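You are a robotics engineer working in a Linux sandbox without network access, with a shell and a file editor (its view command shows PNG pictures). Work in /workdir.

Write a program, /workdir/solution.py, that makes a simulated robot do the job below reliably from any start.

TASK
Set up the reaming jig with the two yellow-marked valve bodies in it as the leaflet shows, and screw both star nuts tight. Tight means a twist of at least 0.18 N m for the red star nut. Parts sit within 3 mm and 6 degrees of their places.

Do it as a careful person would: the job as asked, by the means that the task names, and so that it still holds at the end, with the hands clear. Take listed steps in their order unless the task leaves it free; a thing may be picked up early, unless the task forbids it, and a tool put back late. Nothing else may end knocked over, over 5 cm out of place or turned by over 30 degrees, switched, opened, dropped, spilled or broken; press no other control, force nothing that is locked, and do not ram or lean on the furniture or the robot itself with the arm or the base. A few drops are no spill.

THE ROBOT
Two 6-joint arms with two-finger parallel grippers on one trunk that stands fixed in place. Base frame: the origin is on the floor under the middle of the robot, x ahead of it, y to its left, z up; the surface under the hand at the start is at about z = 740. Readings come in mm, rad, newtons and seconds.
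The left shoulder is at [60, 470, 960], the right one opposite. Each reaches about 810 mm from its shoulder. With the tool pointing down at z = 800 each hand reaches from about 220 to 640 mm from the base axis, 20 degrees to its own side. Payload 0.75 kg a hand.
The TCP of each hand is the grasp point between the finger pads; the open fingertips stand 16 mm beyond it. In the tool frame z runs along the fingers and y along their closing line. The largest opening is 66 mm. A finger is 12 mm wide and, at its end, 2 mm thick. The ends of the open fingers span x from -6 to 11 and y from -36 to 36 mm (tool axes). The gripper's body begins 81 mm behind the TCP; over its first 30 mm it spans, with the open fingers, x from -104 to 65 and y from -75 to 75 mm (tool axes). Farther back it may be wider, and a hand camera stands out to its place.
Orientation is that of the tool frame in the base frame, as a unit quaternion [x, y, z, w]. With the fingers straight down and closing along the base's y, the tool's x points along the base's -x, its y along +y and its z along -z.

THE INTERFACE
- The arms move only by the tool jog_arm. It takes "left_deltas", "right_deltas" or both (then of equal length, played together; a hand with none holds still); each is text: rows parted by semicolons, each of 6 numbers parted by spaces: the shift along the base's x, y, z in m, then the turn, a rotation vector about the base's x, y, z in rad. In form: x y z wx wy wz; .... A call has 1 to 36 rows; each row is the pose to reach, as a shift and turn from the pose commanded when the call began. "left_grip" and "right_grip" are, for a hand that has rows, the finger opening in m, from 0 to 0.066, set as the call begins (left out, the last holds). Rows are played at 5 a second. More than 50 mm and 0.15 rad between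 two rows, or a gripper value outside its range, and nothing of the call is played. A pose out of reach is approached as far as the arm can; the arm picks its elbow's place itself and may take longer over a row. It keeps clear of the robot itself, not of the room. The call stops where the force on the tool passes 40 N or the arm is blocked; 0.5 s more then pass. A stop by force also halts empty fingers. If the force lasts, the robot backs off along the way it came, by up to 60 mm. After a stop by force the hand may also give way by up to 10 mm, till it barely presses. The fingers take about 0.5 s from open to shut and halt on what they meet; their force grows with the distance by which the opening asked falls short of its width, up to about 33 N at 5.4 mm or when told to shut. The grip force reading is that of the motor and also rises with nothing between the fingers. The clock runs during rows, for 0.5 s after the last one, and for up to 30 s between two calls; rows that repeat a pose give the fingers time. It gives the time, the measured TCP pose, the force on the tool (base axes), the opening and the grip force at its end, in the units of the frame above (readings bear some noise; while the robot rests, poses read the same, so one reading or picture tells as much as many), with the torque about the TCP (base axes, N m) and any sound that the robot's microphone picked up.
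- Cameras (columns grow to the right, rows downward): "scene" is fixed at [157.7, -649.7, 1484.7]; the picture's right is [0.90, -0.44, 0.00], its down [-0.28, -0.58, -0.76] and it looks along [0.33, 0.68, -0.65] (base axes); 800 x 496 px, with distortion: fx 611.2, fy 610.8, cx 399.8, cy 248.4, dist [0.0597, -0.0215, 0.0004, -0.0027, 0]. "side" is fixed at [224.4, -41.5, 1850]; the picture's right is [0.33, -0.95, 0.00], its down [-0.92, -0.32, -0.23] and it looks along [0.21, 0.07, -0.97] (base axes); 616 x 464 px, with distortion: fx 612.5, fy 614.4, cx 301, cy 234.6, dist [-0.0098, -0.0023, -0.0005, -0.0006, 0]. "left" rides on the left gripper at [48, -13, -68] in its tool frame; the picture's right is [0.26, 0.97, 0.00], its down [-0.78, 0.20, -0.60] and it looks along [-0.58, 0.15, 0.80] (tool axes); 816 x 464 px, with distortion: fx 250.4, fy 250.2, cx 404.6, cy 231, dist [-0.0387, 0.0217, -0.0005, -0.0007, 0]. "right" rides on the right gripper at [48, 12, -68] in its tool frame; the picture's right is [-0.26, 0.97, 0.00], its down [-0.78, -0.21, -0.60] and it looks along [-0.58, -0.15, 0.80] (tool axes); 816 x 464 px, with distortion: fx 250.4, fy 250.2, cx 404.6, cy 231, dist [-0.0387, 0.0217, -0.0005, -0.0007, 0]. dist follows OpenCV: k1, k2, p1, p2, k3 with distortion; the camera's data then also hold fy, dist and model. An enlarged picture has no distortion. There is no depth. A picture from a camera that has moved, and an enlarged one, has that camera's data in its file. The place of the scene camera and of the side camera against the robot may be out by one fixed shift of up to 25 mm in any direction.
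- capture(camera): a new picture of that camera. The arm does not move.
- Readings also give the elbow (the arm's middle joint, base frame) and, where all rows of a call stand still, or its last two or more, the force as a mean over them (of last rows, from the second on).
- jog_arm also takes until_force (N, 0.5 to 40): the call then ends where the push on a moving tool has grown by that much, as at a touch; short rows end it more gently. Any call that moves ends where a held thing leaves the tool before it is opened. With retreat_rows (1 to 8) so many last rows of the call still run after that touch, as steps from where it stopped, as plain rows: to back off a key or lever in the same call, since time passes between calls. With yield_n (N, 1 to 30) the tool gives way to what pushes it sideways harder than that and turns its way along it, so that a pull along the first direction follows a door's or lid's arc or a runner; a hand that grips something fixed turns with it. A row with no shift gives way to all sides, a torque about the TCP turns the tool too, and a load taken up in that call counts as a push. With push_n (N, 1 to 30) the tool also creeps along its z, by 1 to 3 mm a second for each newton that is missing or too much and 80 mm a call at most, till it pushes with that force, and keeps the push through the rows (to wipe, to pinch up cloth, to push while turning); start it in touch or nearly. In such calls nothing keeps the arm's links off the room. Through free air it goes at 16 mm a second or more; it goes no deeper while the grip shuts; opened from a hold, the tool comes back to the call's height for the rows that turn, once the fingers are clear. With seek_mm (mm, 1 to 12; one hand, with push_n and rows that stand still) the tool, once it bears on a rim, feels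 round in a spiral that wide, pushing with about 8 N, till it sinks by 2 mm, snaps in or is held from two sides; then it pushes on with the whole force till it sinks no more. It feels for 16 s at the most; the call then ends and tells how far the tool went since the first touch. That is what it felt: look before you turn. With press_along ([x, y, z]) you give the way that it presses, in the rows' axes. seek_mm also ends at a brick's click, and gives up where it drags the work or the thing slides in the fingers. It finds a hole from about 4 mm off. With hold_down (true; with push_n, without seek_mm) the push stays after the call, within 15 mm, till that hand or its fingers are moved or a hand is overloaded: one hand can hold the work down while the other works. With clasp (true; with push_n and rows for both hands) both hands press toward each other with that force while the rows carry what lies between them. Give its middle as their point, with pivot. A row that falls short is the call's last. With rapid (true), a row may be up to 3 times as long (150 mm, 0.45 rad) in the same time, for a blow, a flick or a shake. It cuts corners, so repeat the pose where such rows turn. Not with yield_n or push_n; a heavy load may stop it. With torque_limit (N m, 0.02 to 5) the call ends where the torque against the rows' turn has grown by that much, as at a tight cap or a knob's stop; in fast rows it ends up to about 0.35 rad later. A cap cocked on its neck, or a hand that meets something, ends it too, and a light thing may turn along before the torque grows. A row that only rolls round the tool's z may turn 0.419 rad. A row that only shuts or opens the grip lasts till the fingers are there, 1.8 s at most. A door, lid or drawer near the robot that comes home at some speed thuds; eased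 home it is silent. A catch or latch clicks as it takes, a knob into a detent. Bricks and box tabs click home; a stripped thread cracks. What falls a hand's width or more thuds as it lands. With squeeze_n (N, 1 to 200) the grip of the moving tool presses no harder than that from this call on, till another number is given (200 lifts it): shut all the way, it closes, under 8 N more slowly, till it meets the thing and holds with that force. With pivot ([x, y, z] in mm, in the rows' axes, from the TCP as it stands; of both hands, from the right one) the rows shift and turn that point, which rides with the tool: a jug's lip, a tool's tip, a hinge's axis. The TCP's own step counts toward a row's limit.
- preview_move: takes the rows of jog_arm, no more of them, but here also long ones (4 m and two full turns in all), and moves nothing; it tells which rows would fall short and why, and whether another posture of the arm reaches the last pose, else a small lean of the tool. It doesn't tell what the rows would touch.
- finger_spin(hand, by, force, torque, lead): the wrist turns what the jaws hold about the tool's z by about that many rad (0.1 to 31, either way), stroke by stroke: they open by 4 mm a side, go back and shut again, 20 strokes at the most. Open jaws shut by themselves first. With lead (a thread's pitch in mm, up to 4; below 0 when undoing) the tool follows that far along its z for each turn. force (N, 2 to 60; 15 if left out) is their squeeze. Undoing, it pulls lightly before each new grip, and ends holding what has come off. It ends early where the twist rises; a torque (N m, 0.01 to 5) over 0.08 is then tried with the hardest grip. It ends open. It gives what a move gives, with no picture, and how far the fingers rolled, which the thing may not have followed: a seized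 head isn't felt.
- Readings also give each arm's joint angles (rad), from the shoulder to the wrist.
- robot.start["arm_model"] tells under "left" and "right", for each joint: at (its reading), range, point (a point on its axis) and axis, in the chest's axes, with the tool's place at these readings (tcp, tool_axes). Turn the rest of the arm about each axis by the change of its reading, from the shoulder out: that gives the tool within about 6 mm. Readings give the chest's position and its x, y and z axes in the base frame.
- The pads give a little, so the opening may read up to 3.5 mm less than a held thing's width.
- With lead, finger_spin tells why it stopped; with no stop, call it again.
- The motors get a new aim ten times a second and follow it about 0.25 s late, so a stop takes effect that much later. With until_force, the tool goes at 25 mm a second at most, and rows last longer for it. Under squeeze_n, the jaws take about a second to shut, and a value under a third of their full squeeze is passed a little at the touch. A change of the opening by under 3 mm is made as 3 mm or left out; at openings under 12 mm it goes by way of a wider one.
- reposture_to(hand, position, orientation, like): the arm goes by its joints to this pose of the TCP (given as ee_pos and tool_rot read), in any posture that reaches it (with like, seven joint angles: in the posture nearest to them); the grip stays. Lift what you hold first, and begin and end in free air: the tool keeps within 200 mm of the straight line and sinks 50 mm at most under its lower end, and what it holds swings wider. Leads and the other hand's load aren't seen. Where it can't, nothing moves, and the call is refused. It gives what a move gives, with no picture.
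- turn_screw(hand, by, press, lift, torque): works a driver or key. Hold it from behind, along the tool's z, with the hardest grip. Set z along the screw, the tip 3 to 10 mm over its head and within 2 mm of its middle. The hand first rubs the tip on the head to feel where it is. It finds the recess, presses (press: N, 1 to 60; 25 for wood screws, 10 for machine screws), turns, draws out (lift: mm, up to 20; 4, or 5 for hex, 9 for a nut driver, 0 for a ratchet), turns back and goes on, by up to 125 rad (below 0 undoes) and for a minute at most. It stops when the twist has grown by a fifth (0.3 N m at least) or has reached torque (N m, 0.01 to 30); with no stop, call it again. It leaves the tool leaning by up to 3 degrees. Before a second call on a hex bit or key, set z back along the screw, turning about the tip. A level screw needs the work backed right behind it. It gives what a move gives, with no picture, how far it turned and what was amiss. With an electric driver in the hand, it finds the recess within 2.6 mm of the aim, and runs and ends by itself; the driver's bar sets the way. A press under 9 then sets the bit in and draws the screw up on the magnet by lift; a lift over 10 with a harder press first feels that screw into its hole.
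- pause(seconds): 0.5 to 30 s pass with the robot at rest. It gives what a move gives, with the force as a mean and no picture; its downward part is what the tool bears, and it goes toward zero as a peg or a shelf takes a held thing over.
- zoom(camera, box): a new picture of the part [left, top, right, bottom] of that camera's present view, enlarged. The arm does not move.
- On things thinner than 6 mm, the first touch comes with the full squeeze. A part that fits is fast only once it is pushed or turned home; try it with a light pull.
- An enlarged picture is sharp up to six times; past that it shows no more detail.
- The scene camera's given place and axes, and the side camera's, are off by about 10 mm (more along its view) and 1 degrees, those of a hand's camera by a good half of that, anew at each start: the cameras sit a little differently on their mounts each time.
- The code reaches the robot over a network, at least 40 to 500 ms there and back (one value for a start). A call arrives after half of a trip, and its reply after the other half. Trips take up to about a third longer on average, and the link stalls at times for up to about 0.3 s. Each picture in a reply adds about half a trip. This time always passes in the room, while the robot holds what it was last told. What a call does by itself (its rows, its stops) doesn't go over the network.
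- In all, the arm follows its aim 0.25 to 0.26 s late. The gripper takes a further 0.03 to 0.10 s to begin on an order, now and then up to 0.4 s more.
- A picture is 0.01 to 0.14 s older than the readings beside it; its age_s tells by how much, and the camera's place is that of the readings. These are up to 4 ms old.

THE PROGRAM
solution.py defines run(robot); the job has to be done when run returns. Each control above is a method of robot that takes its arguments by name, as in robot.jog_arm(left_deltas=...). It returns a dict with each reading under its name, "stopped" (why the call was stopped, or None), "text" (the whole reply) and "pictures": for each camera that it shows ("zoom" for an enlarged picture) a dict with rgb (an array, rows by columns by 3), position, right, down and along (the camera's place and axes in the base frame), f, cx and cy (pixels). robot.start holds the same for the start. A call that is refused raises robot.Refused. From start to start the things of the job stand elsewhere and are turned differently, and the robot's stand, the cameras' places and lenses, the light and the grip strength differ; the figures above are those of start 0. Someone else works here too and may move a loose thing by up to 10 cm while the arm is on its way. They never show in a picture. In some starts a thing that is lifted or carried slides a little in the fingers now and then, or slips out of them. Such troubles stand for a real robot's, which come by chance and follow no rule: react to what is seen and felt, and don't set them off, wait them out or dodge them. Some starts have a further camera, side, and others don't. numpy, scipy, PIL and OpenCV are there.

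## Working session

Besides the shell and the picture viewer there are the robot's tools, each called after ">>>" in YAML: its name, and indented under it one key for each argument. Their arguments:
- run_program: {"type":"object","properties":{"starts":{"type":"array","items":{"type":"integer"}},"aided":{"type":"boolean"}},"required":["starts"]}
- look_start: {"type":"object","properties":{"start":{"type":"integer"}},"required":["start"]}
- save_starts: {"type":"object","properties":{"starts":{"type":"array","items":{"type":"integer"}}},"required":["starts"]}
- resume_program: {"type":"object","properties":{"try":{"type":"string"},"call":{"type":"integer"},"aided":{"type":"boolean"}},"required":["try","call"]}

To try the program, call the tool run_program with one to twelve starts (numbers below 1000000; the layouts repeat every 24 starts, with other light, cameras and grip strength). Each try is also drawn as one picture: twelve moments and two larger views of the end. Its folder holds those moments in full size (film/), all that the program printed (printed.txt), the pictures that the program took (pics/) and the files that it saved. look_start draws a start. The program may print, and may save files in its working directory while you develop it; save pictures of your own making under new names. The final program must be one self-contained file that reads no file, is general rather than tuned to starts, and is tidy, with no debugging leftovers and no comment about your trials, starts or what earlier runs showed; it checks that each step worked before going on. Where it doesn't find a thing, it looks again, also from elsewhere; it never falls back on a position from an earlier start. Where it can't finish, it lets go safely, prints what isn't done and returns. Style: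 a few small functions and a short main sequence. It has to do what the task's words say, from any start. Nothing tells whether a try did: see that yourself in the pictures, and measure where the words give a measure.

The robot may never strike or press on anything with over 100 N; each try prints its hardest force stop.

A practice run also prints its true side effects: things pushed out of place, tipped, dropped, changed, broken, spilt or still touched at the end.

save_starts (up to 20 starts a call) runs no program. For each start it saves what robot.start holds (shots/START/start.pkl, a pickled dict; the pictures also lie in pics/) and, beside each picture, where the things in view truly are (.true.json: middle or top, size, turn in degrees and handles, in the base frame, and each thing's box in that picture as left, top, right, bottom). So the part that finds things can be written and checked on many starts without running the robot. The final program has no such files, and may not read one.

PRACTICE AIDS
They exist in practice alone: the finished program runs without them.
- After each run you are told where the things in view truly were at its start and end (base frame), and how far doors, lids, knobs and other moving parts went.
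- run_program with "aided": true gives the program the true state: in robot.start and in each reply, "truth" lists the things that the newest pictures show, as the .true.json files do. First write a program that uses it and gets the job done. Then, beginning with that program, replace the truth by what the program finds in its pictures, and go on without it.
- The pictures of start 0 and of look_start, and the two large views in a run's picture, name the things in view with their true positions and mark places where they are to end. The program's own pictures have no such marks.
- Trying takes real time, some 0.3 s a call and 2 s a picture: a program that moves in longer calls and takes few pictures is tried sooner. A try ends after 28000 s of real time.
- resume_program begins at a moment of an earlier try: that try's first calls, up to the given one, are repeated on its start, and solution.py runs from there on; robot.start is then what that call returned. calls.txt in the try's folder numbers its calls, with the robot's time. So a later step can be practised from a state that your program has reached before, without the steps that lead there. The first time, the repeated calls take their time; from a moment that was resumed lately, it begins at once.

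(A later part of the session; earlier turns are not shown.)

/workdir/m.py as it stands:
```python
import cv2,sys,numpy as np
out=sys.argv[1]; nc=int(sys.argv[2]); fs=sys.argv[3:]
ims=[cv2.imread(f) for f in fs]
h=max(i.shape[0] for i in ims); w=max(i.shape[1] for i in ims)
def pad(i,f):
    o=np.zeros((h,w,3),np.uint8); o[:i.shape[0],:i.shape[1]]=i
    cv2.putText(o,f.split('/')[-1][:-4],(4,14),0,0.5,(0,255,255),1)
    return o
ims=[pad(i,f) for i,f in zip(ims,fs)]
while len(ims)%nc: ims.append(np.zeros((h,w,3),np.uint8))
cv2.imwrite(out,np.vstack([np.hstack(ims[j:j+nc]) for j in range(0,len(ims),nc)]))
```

```bash
cd /workdir; cat runs/004_start0/printed.txt | cut -c1-220; ls runs/004_start0/pics | wc -l
```

```text
/workdir/runs/004_start0
t: 0.8
left_ee_pos: [391.7, 308.1, 1077.3]
left_tool_rot: [0.0, 1.0, 0.003, -0.007]
left_wrist_force: [0.7, -0.4, 0.8]
left_mean force: [0.57, -0.3, 0.11]
left_wrist_torque: [0.03, 0.0, 0.01]
left_finger_gap: 66.0
left_grasp_force: 0.1
left_joint angles: [0.454, 0.044, 0.0, 1.461, 0.002, 1.653, 0.452]
left_elbow: [124.9, 438.0, 1257.0]
right_ee_pos: [285.2, -43.7, 1069.2]
right_tool_rot: [-0.003, 1.0, -0.007, -0.003]
right_wrist_force: [1.5, 4.2, 2.6]
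right_mean force: [2.3, 4.06, 2.22]
right_wrist_torque: [-0.11, 0.02, -0.03]
right_finger_gap: 66.0
right_grasp_force: 0.1
right_joint angles: [1.084, 0.492, 0.0, 0.834, 0.0, 1.831, 1.079]
right_elbow: [150.9, -298.0, 1196.1]
left joints allow a turn about the tool's z of: [3.491, -2.618]
right joints allow a turn about the tool's z of: [1.92, -4.014]
chest position: [0.2, 0.0, 959.9]
chest axes: [[1.0, 0.0, 0.0], [0.0, 1.0, 0.0], [0.0, 0.0, 1.0]] [] 1.0148320198059082
['stopped', 'text', 't', 'left_ee_pos', 'left_tool_rot', 'left_wrist_force', 'left_mean force', 'left_wrist_torque', 'left_finger_gap', 'left_grasp_force', 'left_joint angles', 'left_elbow', 'right_ee_pos', 'right_tool_r
[   0. -250.    0.] t 2.7 pos [286.5, -295.3, 1074.6] err [ 1.4 -1.   3.4] [-0.002, 1.0, -0.005, -0.007] [3.2, 1.8, 1.1] None 2.04
[  30. -200. -180.] t 5.0 pos [419.0, 112.2, 896.4] err [-2.7  4.1 -0.9] [0.003, 1.0, 0.008, -0.009] [-4.8, 3.5, -0.2] None 2.47
t: 6.7
left_ee_pos: [419.7, 111.4, 896.2]
left_tool_rot: [0.002, 1.0, 0.007, -0.008]
left_wrist_force: [-3.5, 4.1, 0.9]
left_mean force: [-4.08, 3.85, 0.16]
left_wrist_torque: [0.08, 0.11, -0.04]
left_finger_gap: 66.0
left_grasp_force: 0.2
left_joint angles: [0.784, 0.616, 0.0, 1.208, 0.002, 1.342, 0.778]
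left_elbow: [217.0, 313.0, 1170.9]
right_ee_pos: [285.5, -296.1, 1074.0]
right_tool_rot: [-0.003, 1.0, -0.005, -0.008]
right_wrist_force: [2.7, 2.4, 1.6]
right_mean force: [2.63, 2.33, 1.54]
right_wrist_torque: [-0.14, 0.04, 0.0]
right_finger_gap: 66.0
right_grasp_force: 0.1
right_joint angles: [0.656, -0.232, 0.0, 1.777, 0.002, 1.616, 0.649]
right_elbow: [51.1, -477.1, 1266.0]
chest position: [0.2, 0.0, 959.9]
chest axes: [[1.0, 0.0, 0.0], [0.0, 1.0, 0.0], [0.0, 0.0, 1.0]]
[1. 0. 0.] t 7.5 pos [419.8, 111.3, 896.2] err [-2.9  3.2 -1.1] [0.002, 1.0, 0.007, -0.008] [-4.0, 3.4, 0.0] None 1.16
[1. 0. 0.] t 8.3 pos [420.7, 110.6, 896.6] err [-3.   2.5 -0.7] [0.002, 1.0, 0.006, -0.007] [-4.3, 5.8, -2.1] None 0.68
[1. 0. 0.] t 9.1 pos [421.7, 110.1, 896.1] err [-3.   2.  -1.2] [0.002, 1.0, 0.006, -0.006] [-5.3, 4.5, -0.5] None 0.7
[1. 0. 0.] t 9.9 pos [421.9, 110.0, 896.1] err [-3.8  1.9 -1.2] [0.002, 1.0, 0.006, -0.006] [-5.6, 5.1, -1.1] None 0.84
[1. 0. 0.] t 10.8 pos [423.1, 110.2, 895.7] err [-3.6  2.1 -1.6] [0.001, 1.0, 0.005, -0.006] [-5.5, 5.6, 0.0] None 1.14
[1. 0. 0.] t 11.6 pos [423.2, 110.1, 895.8] err [-4.5  2.  -1.5] [0.001, 1.0, 0.005, -0.006] [-5.2, 4.6, -0.5] None 1.99
[-1.  0.  0.] t 12.4 pos [423.3, 110.1, 895.8] err [-3.4  2.  -1.5] [0.001, 1.0, 0.005, -0.006] [-2.7, 2.6, 0.6] None 1.17
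[-1.  0.  0.] t 13.2 pos [423.4, 110.1, 895.8] err [-2.3  2.  -1.5] [0.001, 1.0, 0.005, -0.006] [-2.0, 1.9, -0.3] None 1.18
[-1.  0.  0.] t 14.1 pos [423.4, 110.1, 895.7] err [-1.3  2.  -1.6] [0.001, 1.0, 0.005, -0.006] [0.9, -1.4, 0.7] None 1.09
[-1.  0.  0.] t 14.9 pos [422.7, 110.5, 894.4] err [-1.   2.4 -2.9] [0.001, 1.0, 0.006, -0.007] [2.4, -2.3, 1.7] None 0.69
[-1.  0.  0.] t 15.7 pos [422.3, 110.9, 893.5] err [-0.4  2.8 -3.8] [0.001, 1.0, 0.007, -0.007] [2.6, -2.4, 1.0] None 0.81
[-1.  0.  0.] t 16.6 pos [421.3, 110.4, 893.1] err [-0.4  2.3 -4.2] [0.001, 1.0, 0.007, -0.008] [4.1, -3.1, 0.1] None 1.14
[-1.  0.  0.] t 17.4 pos [420.5, 111.1, 892.0] err [-0.2  3.  -5.3] [0.001, 1.0, 0.009, -0.009] [4.3, -4.3, -0.5] None 1.67
[-1.  0.  0.] t 18.2 pos [418.9, 110.9, 890.1] err [-0.8  2.8 -7.2] [0.001, 1.0, 0.01, -0.01] [4.4, -4.2, -0.5] None 0.77
[-1.  0.  0.] t 19.0 pos [418.8, 110.9, 890.1] err [ 0.1  2.8 -7.2] [0.001, 1.0, 0.01, -0.01] [4.2, -4.8, 1.0] None 0.58
[-1.  0.  0.] t 19.9 pos [417.5, 111.0, 888.7] err [-0.2  2.9 -8.6] [0.001, 1.0, 0.01, -0.011] [5.4, -5.4, 0.8] None 0.63
[1. 0. 0.] t 20.7 pos [416.9, 111.4, 887.9] err [-1.8  3.3 -9.4] [0.001, 1.0, 0.011, -0.011] [1.9, -1.2, -0.7] None 0.63
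[1. 0. 0.] t 21.5 pos [416.9, 111.4, 888.1] err [-2.8  3.3 -9.2] [0.001, 1.0, 0.011, -0.011] [-0.6, 1.0, -1.0] None 1.2
[1. 0. 0.] t 22.4 pos [417.0, 111.3, 888.3] err [-3.7  3.2 -9. ] [0.001, 1.0, 0.01, -0.011] [-0.6, -0.1, -1.5] None 1.21
[1. 0. 0.] t 23.2 pos [417.2, 111.2, 888.8] err [-4.5  3.1 -8.5] [0.001, 1.0, 0.01, -0.011] [-3.2, 3.1, -2.3] None 1.32
[0. 1. 0.] t 24.0 pos [417.4, 111.1, 889.0] err [-4.3  2.  -8.3] [0.001, 1.0, 0.01, -0.01] [0.1, -0.4, -0.9] None 0.77
[0. 1. 0.] t 24.8 pos [418.2, 111.7, 889.2] err [-3.5  1.6 -8.1] [0.0, 1.0, 0.01, -0.01] [0.6, -0.2, -1.0] None 0.75
[0. 1. 0.] t 25.6 pos [418.3, 111.7, 889.3] err [-3.4  0.6 -8. ] [0.0, 1.0, 0.01, -0.01] [0.7, -1.2, -0.2] None 1.02
[0. 1. 0.] t 26.5 pos [418.7, 112.2, 889.4] err [-3.   0.1 -7.9] [0.001, 1.0, 0.01, -0.01] [2.0, -2.3, -0.1] None 0.63
[0. 1. 0.] t 27.4 pos [418.5, 112.9, 888.5] err [-3.2 -0.2 -8.8] [0.001, 1.0, 0.01, -0.01] [4.1, -5.0, 0.5] None 0.74
[0. 1. 0.] t 28.2 pos [418.9, 114.5, 887.3] err [ -2.8   0.4 -10. ] [0.0, 1.0, 0.011, -0.012] [5.1, -6.1, -0.5] None 1.43
[ 0. -1.  0.] t 29.0 pos [418.9, 114.6, 887.3] err [ -2.8   1.5 -10. ] [0.0, 1.0, 0.011, -0.012] [4.9, -5.7, 0.3] None 1.11
[ 0. -1.  0.] t 29.8 pos [418.9, 114.7, 887.4] err [-2.8  2.6 -9.9] [0.0, 1.0, 0.011, -0.012] [3.4, -3.1, 0.1] None 0.63
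[ 0. -1.  0.] t 30.7 pos [418.9, 114.6, 887.6] err [-2.8  3.5 -9.7] [0.0, 1.0, 0.011, -0.011] [1.8, -0.1, -2.2] None 0.67
[ 0. -1.  0.] t 31.5 pos [418.6, 113.8, 888.3] err [-3.1  3.7 -9. ] [0.001, 1.0, 0.01, -0.011] [-2.2, 1.8, -2.3] None 0.63
[ 0. -1.  0.] t 32.3 pos [418.7, 113.5, 888.7] err [-3.   4.4 -8.6] [0.001, 1.0, 0.01, -0.011] [-2.4, 2.9, -0.8] None 0.65
[ 0. -1.  0.] t 33.1 pos [419.8, 111.9, 891.1] err [-1.9  3.8 -6.2] [0.001, 1.0, 0.008, -0.009] [-3.7, 4.3, -1.7] None 0.89
[ 0. -1.  0.] t 34.0 pos [419.0, 111.3, 891.2] err [-2.7  4.2 -6.1] [0.001, 1.0, 0.009, -0.009] [-3.4, 3.8, -1.2] None 1.57
[ 0. -1.  0.] t 34.8 pos [419.4, 110.0, 892.9] err [-2.3  3.9 -4.4] [0.001, 1.0, 0.007, -0.008] [-3.7, 4.5, -0.7] None 0.87
[ 0. -1.  0.] t 35.6 pos [420.5, 108.3, 895.9] err [-1.2  3.2 -1.4] [0.001, 1.0, 0.005, -0.006] [-4.5, 4.6, -0.4] None 0.84
[ 0. -1.  0.] t 36.4 pos [420.6, 106.8, 896.3] err [-1.1  2.7 -1. ] [0.0, 1.0, 0.005, -0.005] [-4.8, 6.0, -0.7] None 1.13
[0. 1. 0.] t 37.2 pos [420.6, 106.8, 896.4] err [-1.1  1.7 -0.9] [0.001, 1.0, 0.005, -0.005] [-2.6, 2.9, -0.1] None 1.18
[0. 1. 0.] t 38.1 pos [420.7, 106.7, 896.3] err [-1.   0.6 -1. ] [0.001, 1.0, 0.005, -0.005] [-1.7, 1.4, 0.8] None 1.18
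[0. 1. 0.] t 38.9 pos [420.7, 106.7, 896.2] err [-1.  -0.4 -1.1] [0.0, 1.0, 0.005, -0.005] [1.4, -2.5, 1.3] None 0.63
[0. 1. 0.] t 39.7 pos [419.6, 108.0, 894.0] err [-2.1 -0.1 -3.3] [0.0, 1.0, 0.007, -0.007] [3.1, -3.1, 0.9] None 1.4
[0. 0. 1.] t 40.6 pos [419.7, 108.3, 893.8] err [-2.   0.2 -4.5] [0.001, 1.0, 0.007, -0.007] [1.7, -1.8, 0.3] None 1.18
[0. 0. 1.] t 41.4 pos [419.8, 108.5, 893.7] err [-1.9  0.4 -5.6] [0.001, 1.0, 0.007, -0.008] [4.5, -3.0, 1.1] None 0.9
[0. 0. 1.] t 42.2 pos [419.6, 108.8, 893.4] err [-2.1  0.7 -6.9] [0.001, 1.0, 0.008, -0.008] [2.3, -2.6, -0.6] None 0.85
[0. 0. 1.] t 43.0 pos [419.0, 109.4, 893.3] err [-2.7  1.3 -8. ] [0.001, 1.0, 0.009, -0.009] [0.0, -0.7, -0.4] None 0.64
[0. 0. 1.] t 43.9 pos [418.8, 109.6, 893.4] err [-2.9  1.5 -8.9] [0.001, 1.0, 0.009, -0.01] [1.3, -1.4, -1.6] None 0.65
[0. 0. 1.] t 44.7 pos [418.2, 110.0, 893.6] err [-3.5  1.9 -9.7] [0.0, 1.0, 0.01, -0.01] [-0.2, 1.4, -1.3] None 1.07
[ 0.  0. -1.] t 45.5 pos [418.3, 110.0, 893.8] err [-3.4  1.9 -8.5] [0.001, 1.0, 0.01, -0.01] [0.4, -0.1, -0.6] None 1.32
[ 0.  0. -1.] t 46.3 pos [418.4, 110.0, 894.0] err [-3.3  1.9 -7.3] [0.001, 1.0, 0.01, -0.01] [0.2, -0.7, 0.0] None 0.84
[ 0.  0. -1.] t 47.2 pos [419.1, 109.4, 893.9] err [-2.6  1.3 -6.4] [0.001, 1.0, 0.009, -0.009] [3.4, -3.4, 0.9] None 0.94
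[ 0.  0. -1.] t 48.0 pos [419.1, 109.4, 893.9] err [-2.6  1.3 -5.4] [0.001, 1.0, 0.009, -0.009] [-0.1, -1.2, 0.7] None 1.14
[ 0.  0. -1.] t 48.9 pos [419.2, 109.4, 893.9] err [-2.5  1.3 -4.4] [0.001, 1.0, 0.009, -0.009] [1.3, -0.4, -0.3] None 1.15
[ 0.  0. -1.] t 49.7 pos [419.4, 109.3, 893.8] err [-2.3  1.2 -3.5] [0.0, 1.0, 0.008, -0.009] [0.7, -0.6, 1.2] None 1.09
[ 0.  0. -1.] t 50.5 pos [419.6, 109.1, 893.7] err [-2.1  1.  -2.6] [0.0, 1.0, 0.007, -0.008] [1.1, -1.5, 1.2] None 1.04
[ 0.  0. -1.] t 51.3 pos [420.0, 108.7, 893.6] err [-1.7  0.6 -1.7] [0.0, 1.0, 0.006, -0.006] [0.7, -2.0, 1.2] None 1.78
[ 0.  0. -1.] t 52.2 pos [419.9, 109.0, 892.0] err [-1.8  0.9 -2.3] [0.0, 1.0, 0.006, -0.006] [2.2, -2.5, 1.1] None 0.73
[ 0.  0. -1.] t 53.0 pos [419.7, 109.1, 890.9] err [-2.   1.  -2.4] [0.0, 1.0, 0.005, -0.006] [2.4, -2.5, 1.2] None 0.61
[0. 0. 1.] t 53.8 pos [419.7, 109.2, 890.7] err [-2.   1.1 -3.6] [0.0, 1.0, 0.006, -0.006] [2.4, -2.9, 0.7] None 0.96
[0. 0. 1.] t 54.6 pos [419.3, 109.6, 890.7] err [-2.4  1.5 -4.6] [0.0, 1.0, 0.007, -0.007] [-1.5, 1.6, -0.7] None 1.04
[0. 0. 1.] t 55.5 pos [419.0, 109.8, 890.8] err [-2.7  1.7 -5.5] [0.0, 1.0, 0.008, -0.008] [-1.2, 1.5, -1.5] None 1.01
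[0. 0. 1.] t 56.3 pos [418.3, 110.5, 890.8] err [-3.4  2.4 -6.5] [0.0, 1.0, 0.009, -0.01] [-2.2, 3.4, -2.1] None 0.8
taken
{'stopped': None, 'text': 'left hand would fall short: row 1 (row 1: the arm is stretched; short by 395.0 mm and 0.0 rad; no clear posture reaches the last pose from here)', 'left hand would fall short': 'row 1 (row 1: t
10
```

```bash
cd /workdir; cat > dev.py <<'E'
import numpy as np, cv2, time, pickle, os
from scipy.spatial.transform import Rotation as Rot
def rows(a): return '; '.join(' '.join(f'{v:.6f}' for v in r) for r in a)
DOWN=np.diag([-1.,1,-1])
def Rz(a): return Rot.from_rotvec([0,0,a]).as_matrix()
def yawR(deg): return Rz(np.radians(deg))@DOWN
class Dev:
    def __init__(s,robot):
        s.robot=robot; s.log=[]; r=robot.start; s.last=r
        s.cmd={h:(np.array(r[h+'_ee_pos'],float),Rot.from_quat(r[h+'_tool_rot']).as_matrix()) for h in('left','right')}
        s.n=0
    def go(s,h,p,R=None,grip=None,hold=0,step=45,**k):
        p0,R0=s.cmd[h]; R=R0 if R is None else R
        d=np.r_[(np.array(p,float)-p0)/1000,Rot.from_matrix(R@R0.T).as_rotvec()]
        n=int(max(1,np.ceil(np.linalg.norm(d[:3])*1000/step),np.ceil(np.linalg.norm(d[3:])/0.14)))
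        a=[d*(i+1)/n for i in range(n)]+[d]*hold
        if grip is not None: k[h+'_grip']=grip/1000
        r=s.robot.jog_arm(**{h+'_deltas':rows(a)},**k); s.cmd[h]=(np.array(p,float),R); s.last=r
        s.log.append(dict(kind='move',hand=h,cmd=s.cmd[h],r={k:v for k,v in r.items() if k!='pictures'}))
        if r['stopped']: print('STOP',r['stopped'])
        return r
    def pic(s,cam,box=None,tag=''):
        r=s.robot.capture(camera=cam) if box is None else s.robot.zoom(camera=cam,box=box)
        p=list(r['pictures'].values())[0]
        s.log.append(dict(kind='pic',cam=cam,box=box,tag=tag,pic=p,truth=r.get('truth'),r={k:v for k,v in s.last.items() if k!='pictures'}))
        return p
    def save(s): pickle.dump(dict(start=s.robot.start,log=s.log),open('log.pkl','wb'))
def proj(pic,P):
    P=np.atleast_2d(P)-pic['position']
    z=P@pic['along']
    return np.c_[pic['cx']+pic['f']*(P@pic['right'])/z,pic['cy']+pic['f']*(P@pic['down'])/z]
def box_at(pic,P,w):
    u,v=proj(pic,P)[0]; H,W=pic['rgb'].shape[:2]; h=w*H/W
    u=np.clip(u,w/2,W-w/2); v=np.clip(v,h/2,H-h/2)
    return [int(u-w/2),int(v-h/2),int(u+w/2),int(v+h/2)]
E
cat > solution.py <<'E'
import sys; sys.path.insert(0,'/workdir')
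from dev import *
def run(robot):
    d=Dev(robot); t0=time.time()
    d.go('right',[250,-480,1050],yawR(0)); d.go('left',[250,500,1050],yawR(0))
    P=robot.start['pictures']
    d.pic('scene'); d.pic('side')
    for c,w in(('side',205),('scene',260)): d.pic(c,box_at(P[c],[465,70,760],w),'jig')
    for c in('side','scene'):
        for y in(-10,150): d.pic(c,box_at(P[c],[465,y,760],110 if c=='side' else 140),'jig')
    d.pic('side',box_at(P['side'],[321,114,750],205),'bridge')
    print('pics',time.time()-t0)
    for h,poses in(('left',[([470,70,1000],0),([470,70,930],0),([500,130,900],0),([500,10,900],0),([470,70,930],-90),([470,70,930],90),([470,70,930],-45),([470,70,930],45),([470,70,930],135),([440,70,930],180),([400,70,960],0),([560,70,960],0),([470,70,930],0)]),
                   ('right',[([470,70,1000],0),([470,70,930],0),([500,130,900],0),([500,10,900],0),([470,70,930],-90),([470,70,930],90),([470,70,930],45),([470,70,930],-45),([470,70,930],-135),([440,70,930],-180),([400,70,960],0),([560,70,960],0),([470,70,930],0)])):
        for p,y in poses:
            if h=='left' and y>100: y=-y
            if h=='right' and y<-100: y=-y
            if abs(y)>100:
                d.go(h,p,yawR(np.sign(y)*70))
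            if abs(np.degrees(np.arctan2(d.cmd[h][1][0,1],d.cmd[h][1][1,1])))>100 and abs(y)<100 or y==90: d.go(h,p,yawR(0 if y==90 else -70 if h=='left' else 70))
            d.go(h,p,yawR(y),hold=1); d.pic(h,tag='calib')
        for g in(40,20,0,66):
            d.go(h,[470,70,930],grip=g,hold=4); d.pic(h,tag='grip')
        for y in (0,90*(1 if h=='right' else -1)):
            d.go(h,[470,70,930],yawR(y),hold=1)
            d.pic('scene',box_at(P['scene'],[470,70,990],270),'hand')
        d.go(h,[250,500 if h=='left' else -480,1050],yawR(0))
        print(h,time.time()-t0)
    d.save()
E
```

```text
(no output)
```

>>> run_program:
  starts: [0,24]

```text
start 0: the program ran to its end; ended at 133 s after 97 calls; force stops 0; side effects: none; picture: runs/005_start0/film.png
truly, at the start (base frame, mm): black vee block middle [440.0, 266.0, 753.0], turned -36.0 degrees; black vee block middle [339.0, 455.0, 753.0], turned -50.0 degrees; black vee block middle [586.0, 361.0, 753.0], turned -173.0 degrees; black vee block middle [396.0, 320.0, 753.0], turned -159.0 degrees; black vee block middle [584.0, 189.0, 753.0], turned -132.0 degrees; black vee block middle [559.0, 239.0, 753.0], turned -32.0 degrees; blue bridge plate middle [321.0, 114.0, 746.0], turned 66.0 degrees; yellow-marked valve body middle [676.0, -318.0, 765.0], turned -8.0 degrees; guide pillar middle [510.0, 345.0, 789.0], turned -90.0 degrees; knurled guide bush middle [519.0, -195.0, 751.0], turned 137.0 degrees; thick brass washer middle [404.0, -147.0, 744.0], turned 130.0 degrees; yellow-marked valve body middle [589.0, -61.0, 765.0], turned -95.0 degrees; guide pillar middle [510.0, 295.0, 789.0], turned -90.0 degrees; knurled guide bush middle [349.0, -209.0, 751.0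], turned 164.0 degrees; thick brass washer middle [326.0, -117.0, 744.0], turned 162.0 degrees; red star nut middle [409.0, -257.0, 750.0], turned 25.0 degrees
truly, at the end (base frame, mm): black vee block middle [440.0, 266.0, 753.0], turned -36.0 degrees; black vee block middle [339.0, 455.0, 753.0], turned -50.0 degrees; black vee block middle [586.0, 361.0, 753.0], turned -173.0 degrees; black vee block middle [396.0, 320.0, 753.0], turned -159.0 degrees; black vee block middle [584.0, 189.0, 753.0], turned -132.0 degrees; black vee block middle [559.0, 239.0, 753.0], turned -32.0 degrees; blue bridge plate middle [321.0, 114.0, 746.0], turned 66.0 degrees; yellow-marked valve body middle [676.0, -318.0, 765.0], turned -8.0 degrees; guide pillar middle [510.0, 345.0, 789.0], turned -90.0 degrees; knurled guide bush middle [519.0, -195.0, 751.0], turned 137.0 degrees; thick brass washer middle [404.0, -147.0, 744.0], turned 130.0 degrees; yellow-marked valve body middle [589.0, -61.0, 765.0], turned -95.0 degrees; guide pillar middle [510.0, 295.0, 789.0], turned -90.0 degrees; knurled guide bush middle [349.0, -209.0, 751.0], turned 164.0 degrees; thick brass washer middle [326.0, -117.0, 744.0], turned 162.0 degrees; red star nut middle [409.0, -257.0, 750.0], turned 25.0 degrees
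pics 15.492879390716553
left 108.60764288902283
right 191.5867793560028

start 24: the program ran to its end; ended at 148 s after 97 calls; force stops 0; side effects: none; picture: runs/005_start24/film.png
truly, at the start (base frame, mm): black vee block middle [440.0, 266.0, 753.0], turned -36.0 degrees; black vee block middle [339.0, 455.0, 753.0], turned -50.0 degrees; black vee block middle [586.0, 361.0, 753.0], turned -173.0 degrees; black vee block middle [396.0, 320.0, 753.0], turned -159.0 degrees; black vee block middle [584.0, 189.0, 753.0], turned -132.0 degrees; black vee block middle [559.0, 239.0, 753.0], turned -32.0 degrees; blue bridge plate middle [321.0, 114.0, 746.0], turned 66.0 degrees; yellow-marked valve body middle [676.0, -318.0, 765.0], turned -8.0 degrees; guide pillar middle [510.0, 345.0, 789.0], turned -90.0 degrees; knurled guide bush middle [519.0, -195.0, 751.0], turned 137.0 degrees; thick brass washer middle [404.0, -147.0, 744.0], turned 130.0 degrees; yellow-marked valve body middle [589.0, -61.0, 765.0], turned -95.0 degrees; guide pillar middle [510.0, 295.0, 789.0], turned -90.0 degrees; knurled guide bush middle [349.0, -209.0, 751.0], turned 164.0 degrees; thick brass washer middle [326.0, -117.0, 744.0], turned 162.0 degrees; red star nut middle [409.0, -257.0, 750.0], turned 25.0 degrees
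truly, at the end (base frame, mm): black vee block middle [440.0, 266.0, 753.0], turned -36.0 degrees; black vee block middle [339.0, 455.0, 753.0], turned -50.0 degrees; black vee block middle [586.0, 361.0, 753.0], turned -173.0 degrees; black vee block middle [396.0, 320.0, 753.0], turned -159.0 degrees; black vee block middle [584.0, 189.0, 753.0], turned -132.0 degrees; black vee block middle [559.0, 239.0, 753.0], turned -32.0 degrees; blue bridge plate middle [321.0, 114.0, 746.0], turned 66.0 degrees; yellow-marked valve body middle [676.0, -318.0, 765.0], turned -8.0 degrees; guide pillar middle [510.0, 345.0, 789.0], turned -90.0 degrees; knurled guide bush middle [519.0, -195.0, 751.0], turned 137.0 degrees; thick brass washer middle [404.0, -147.0, 744.0], turned 130.0 degrees; yellow-marked valve body middle [589.0, -61.0, 765.0], turned -95.0 degrees; guide pillar middle [510.0, 295.0, 789.0], turned -90.0 degrees; knurled guide bush middle [349.0, -209.0, 751.0], turned 164.0 degrees; thick brass washer middle [326.0, -117.0, 744.0], turned 162.0 degrees; red star nut middle [409.0, -257.0, 750.0], turned 25.0 degrees
pics 17.702531814575195
left 112.6937346458435
right 206.67014718055725
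```

```bash
cd /workdir; ls -la --time-style=full-iso runs/*/printed.txt runs/*/solution.py; cat runs/00[5-9]*/printed.txt
```

```text
-rw-r--r-- 1 agent agent  4863 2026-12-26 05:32:42.755995209 +0000 runs/003_start0/printed.txt
-rw-r--r-- 1 agent agent   586 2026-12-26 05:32:26.382827505 +0000 runs/003_start0/solution.py
-rw-r--r-- 1 agent agent 10116 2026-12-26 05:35:47.711986903 +0000 runs/004_start0/printed.txt
-rw-r--r-- 1 agent agent  1256 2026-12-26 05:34:36.658550497 +0000 runs/004_start0/solution.py
-rw-r--r-- 1 agent agent    72 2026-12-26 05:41:07.142418526 +0000 runs/005_start0/printed.txt
-rw-r--r-- 1 agent agent  1870 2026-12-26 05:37:54.302380004 +0000 runs/005_start0/solution.py
-rw-r--r-- 1 agent agent    72 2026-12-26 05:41:22.831124055 +0000 runs/005_start24/printed.txt
-rw-r--r-- 1 agent agent  1870 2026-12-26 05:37:55.057557892 +0000 runs/005_start24/solution.py
pics 15.492879390716553
left 108.60764288902283
right 191.5867793560028
pics 17.702531814575195
left 112.6937346458435
right 206.67014718055725
```

```bash
cd /workdir; P=runs/005_start0/pics; ls $P/*.png | tr '\n' ' ' | sed 's#runs/005_start0/pics/##g'; python3 m.py view/a.png 2 $(ls $P/*_zoom.png | head -7); python3 m.py view/b.png 2 $(ls $P/*_zoom.png | tail -4);  python3 m.py view/c.png 2 $(ls $P/*_left.png | sed -n '2,5p;6,7p;16,18p;14p')
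```

```text
000_left.png 000_right.png 000_scene.png 000_side.png 003_scene.png 004_side.png 005_zoom.png 006_zoom.png 007_zoom.png 008_zoom.png 009_zoom.png 010_zoom.png 011_zoom.png 013_left.png 016_left.png 018_left.png 020_left.png 023_left.png 027_left.png 029_left.png 032_left.png 036_left.png 040_left.png 044_left.png 046_left.png 048_left.png 051_left.png 053_left.png 055_left.png 058_left.png 060_zoom.png 062_zoom.png 066_right.png 068_right.png 071_right.png 073_right.png 076_right.png 080_right.png 082_right.png 085_right.png 089_right.png 093_right.png 097_right.png 099_right.png 101_right.png 103_right.png 106_right.png 108_right.png 110_right.png 112_zoom.png 115_zoom.png 
```

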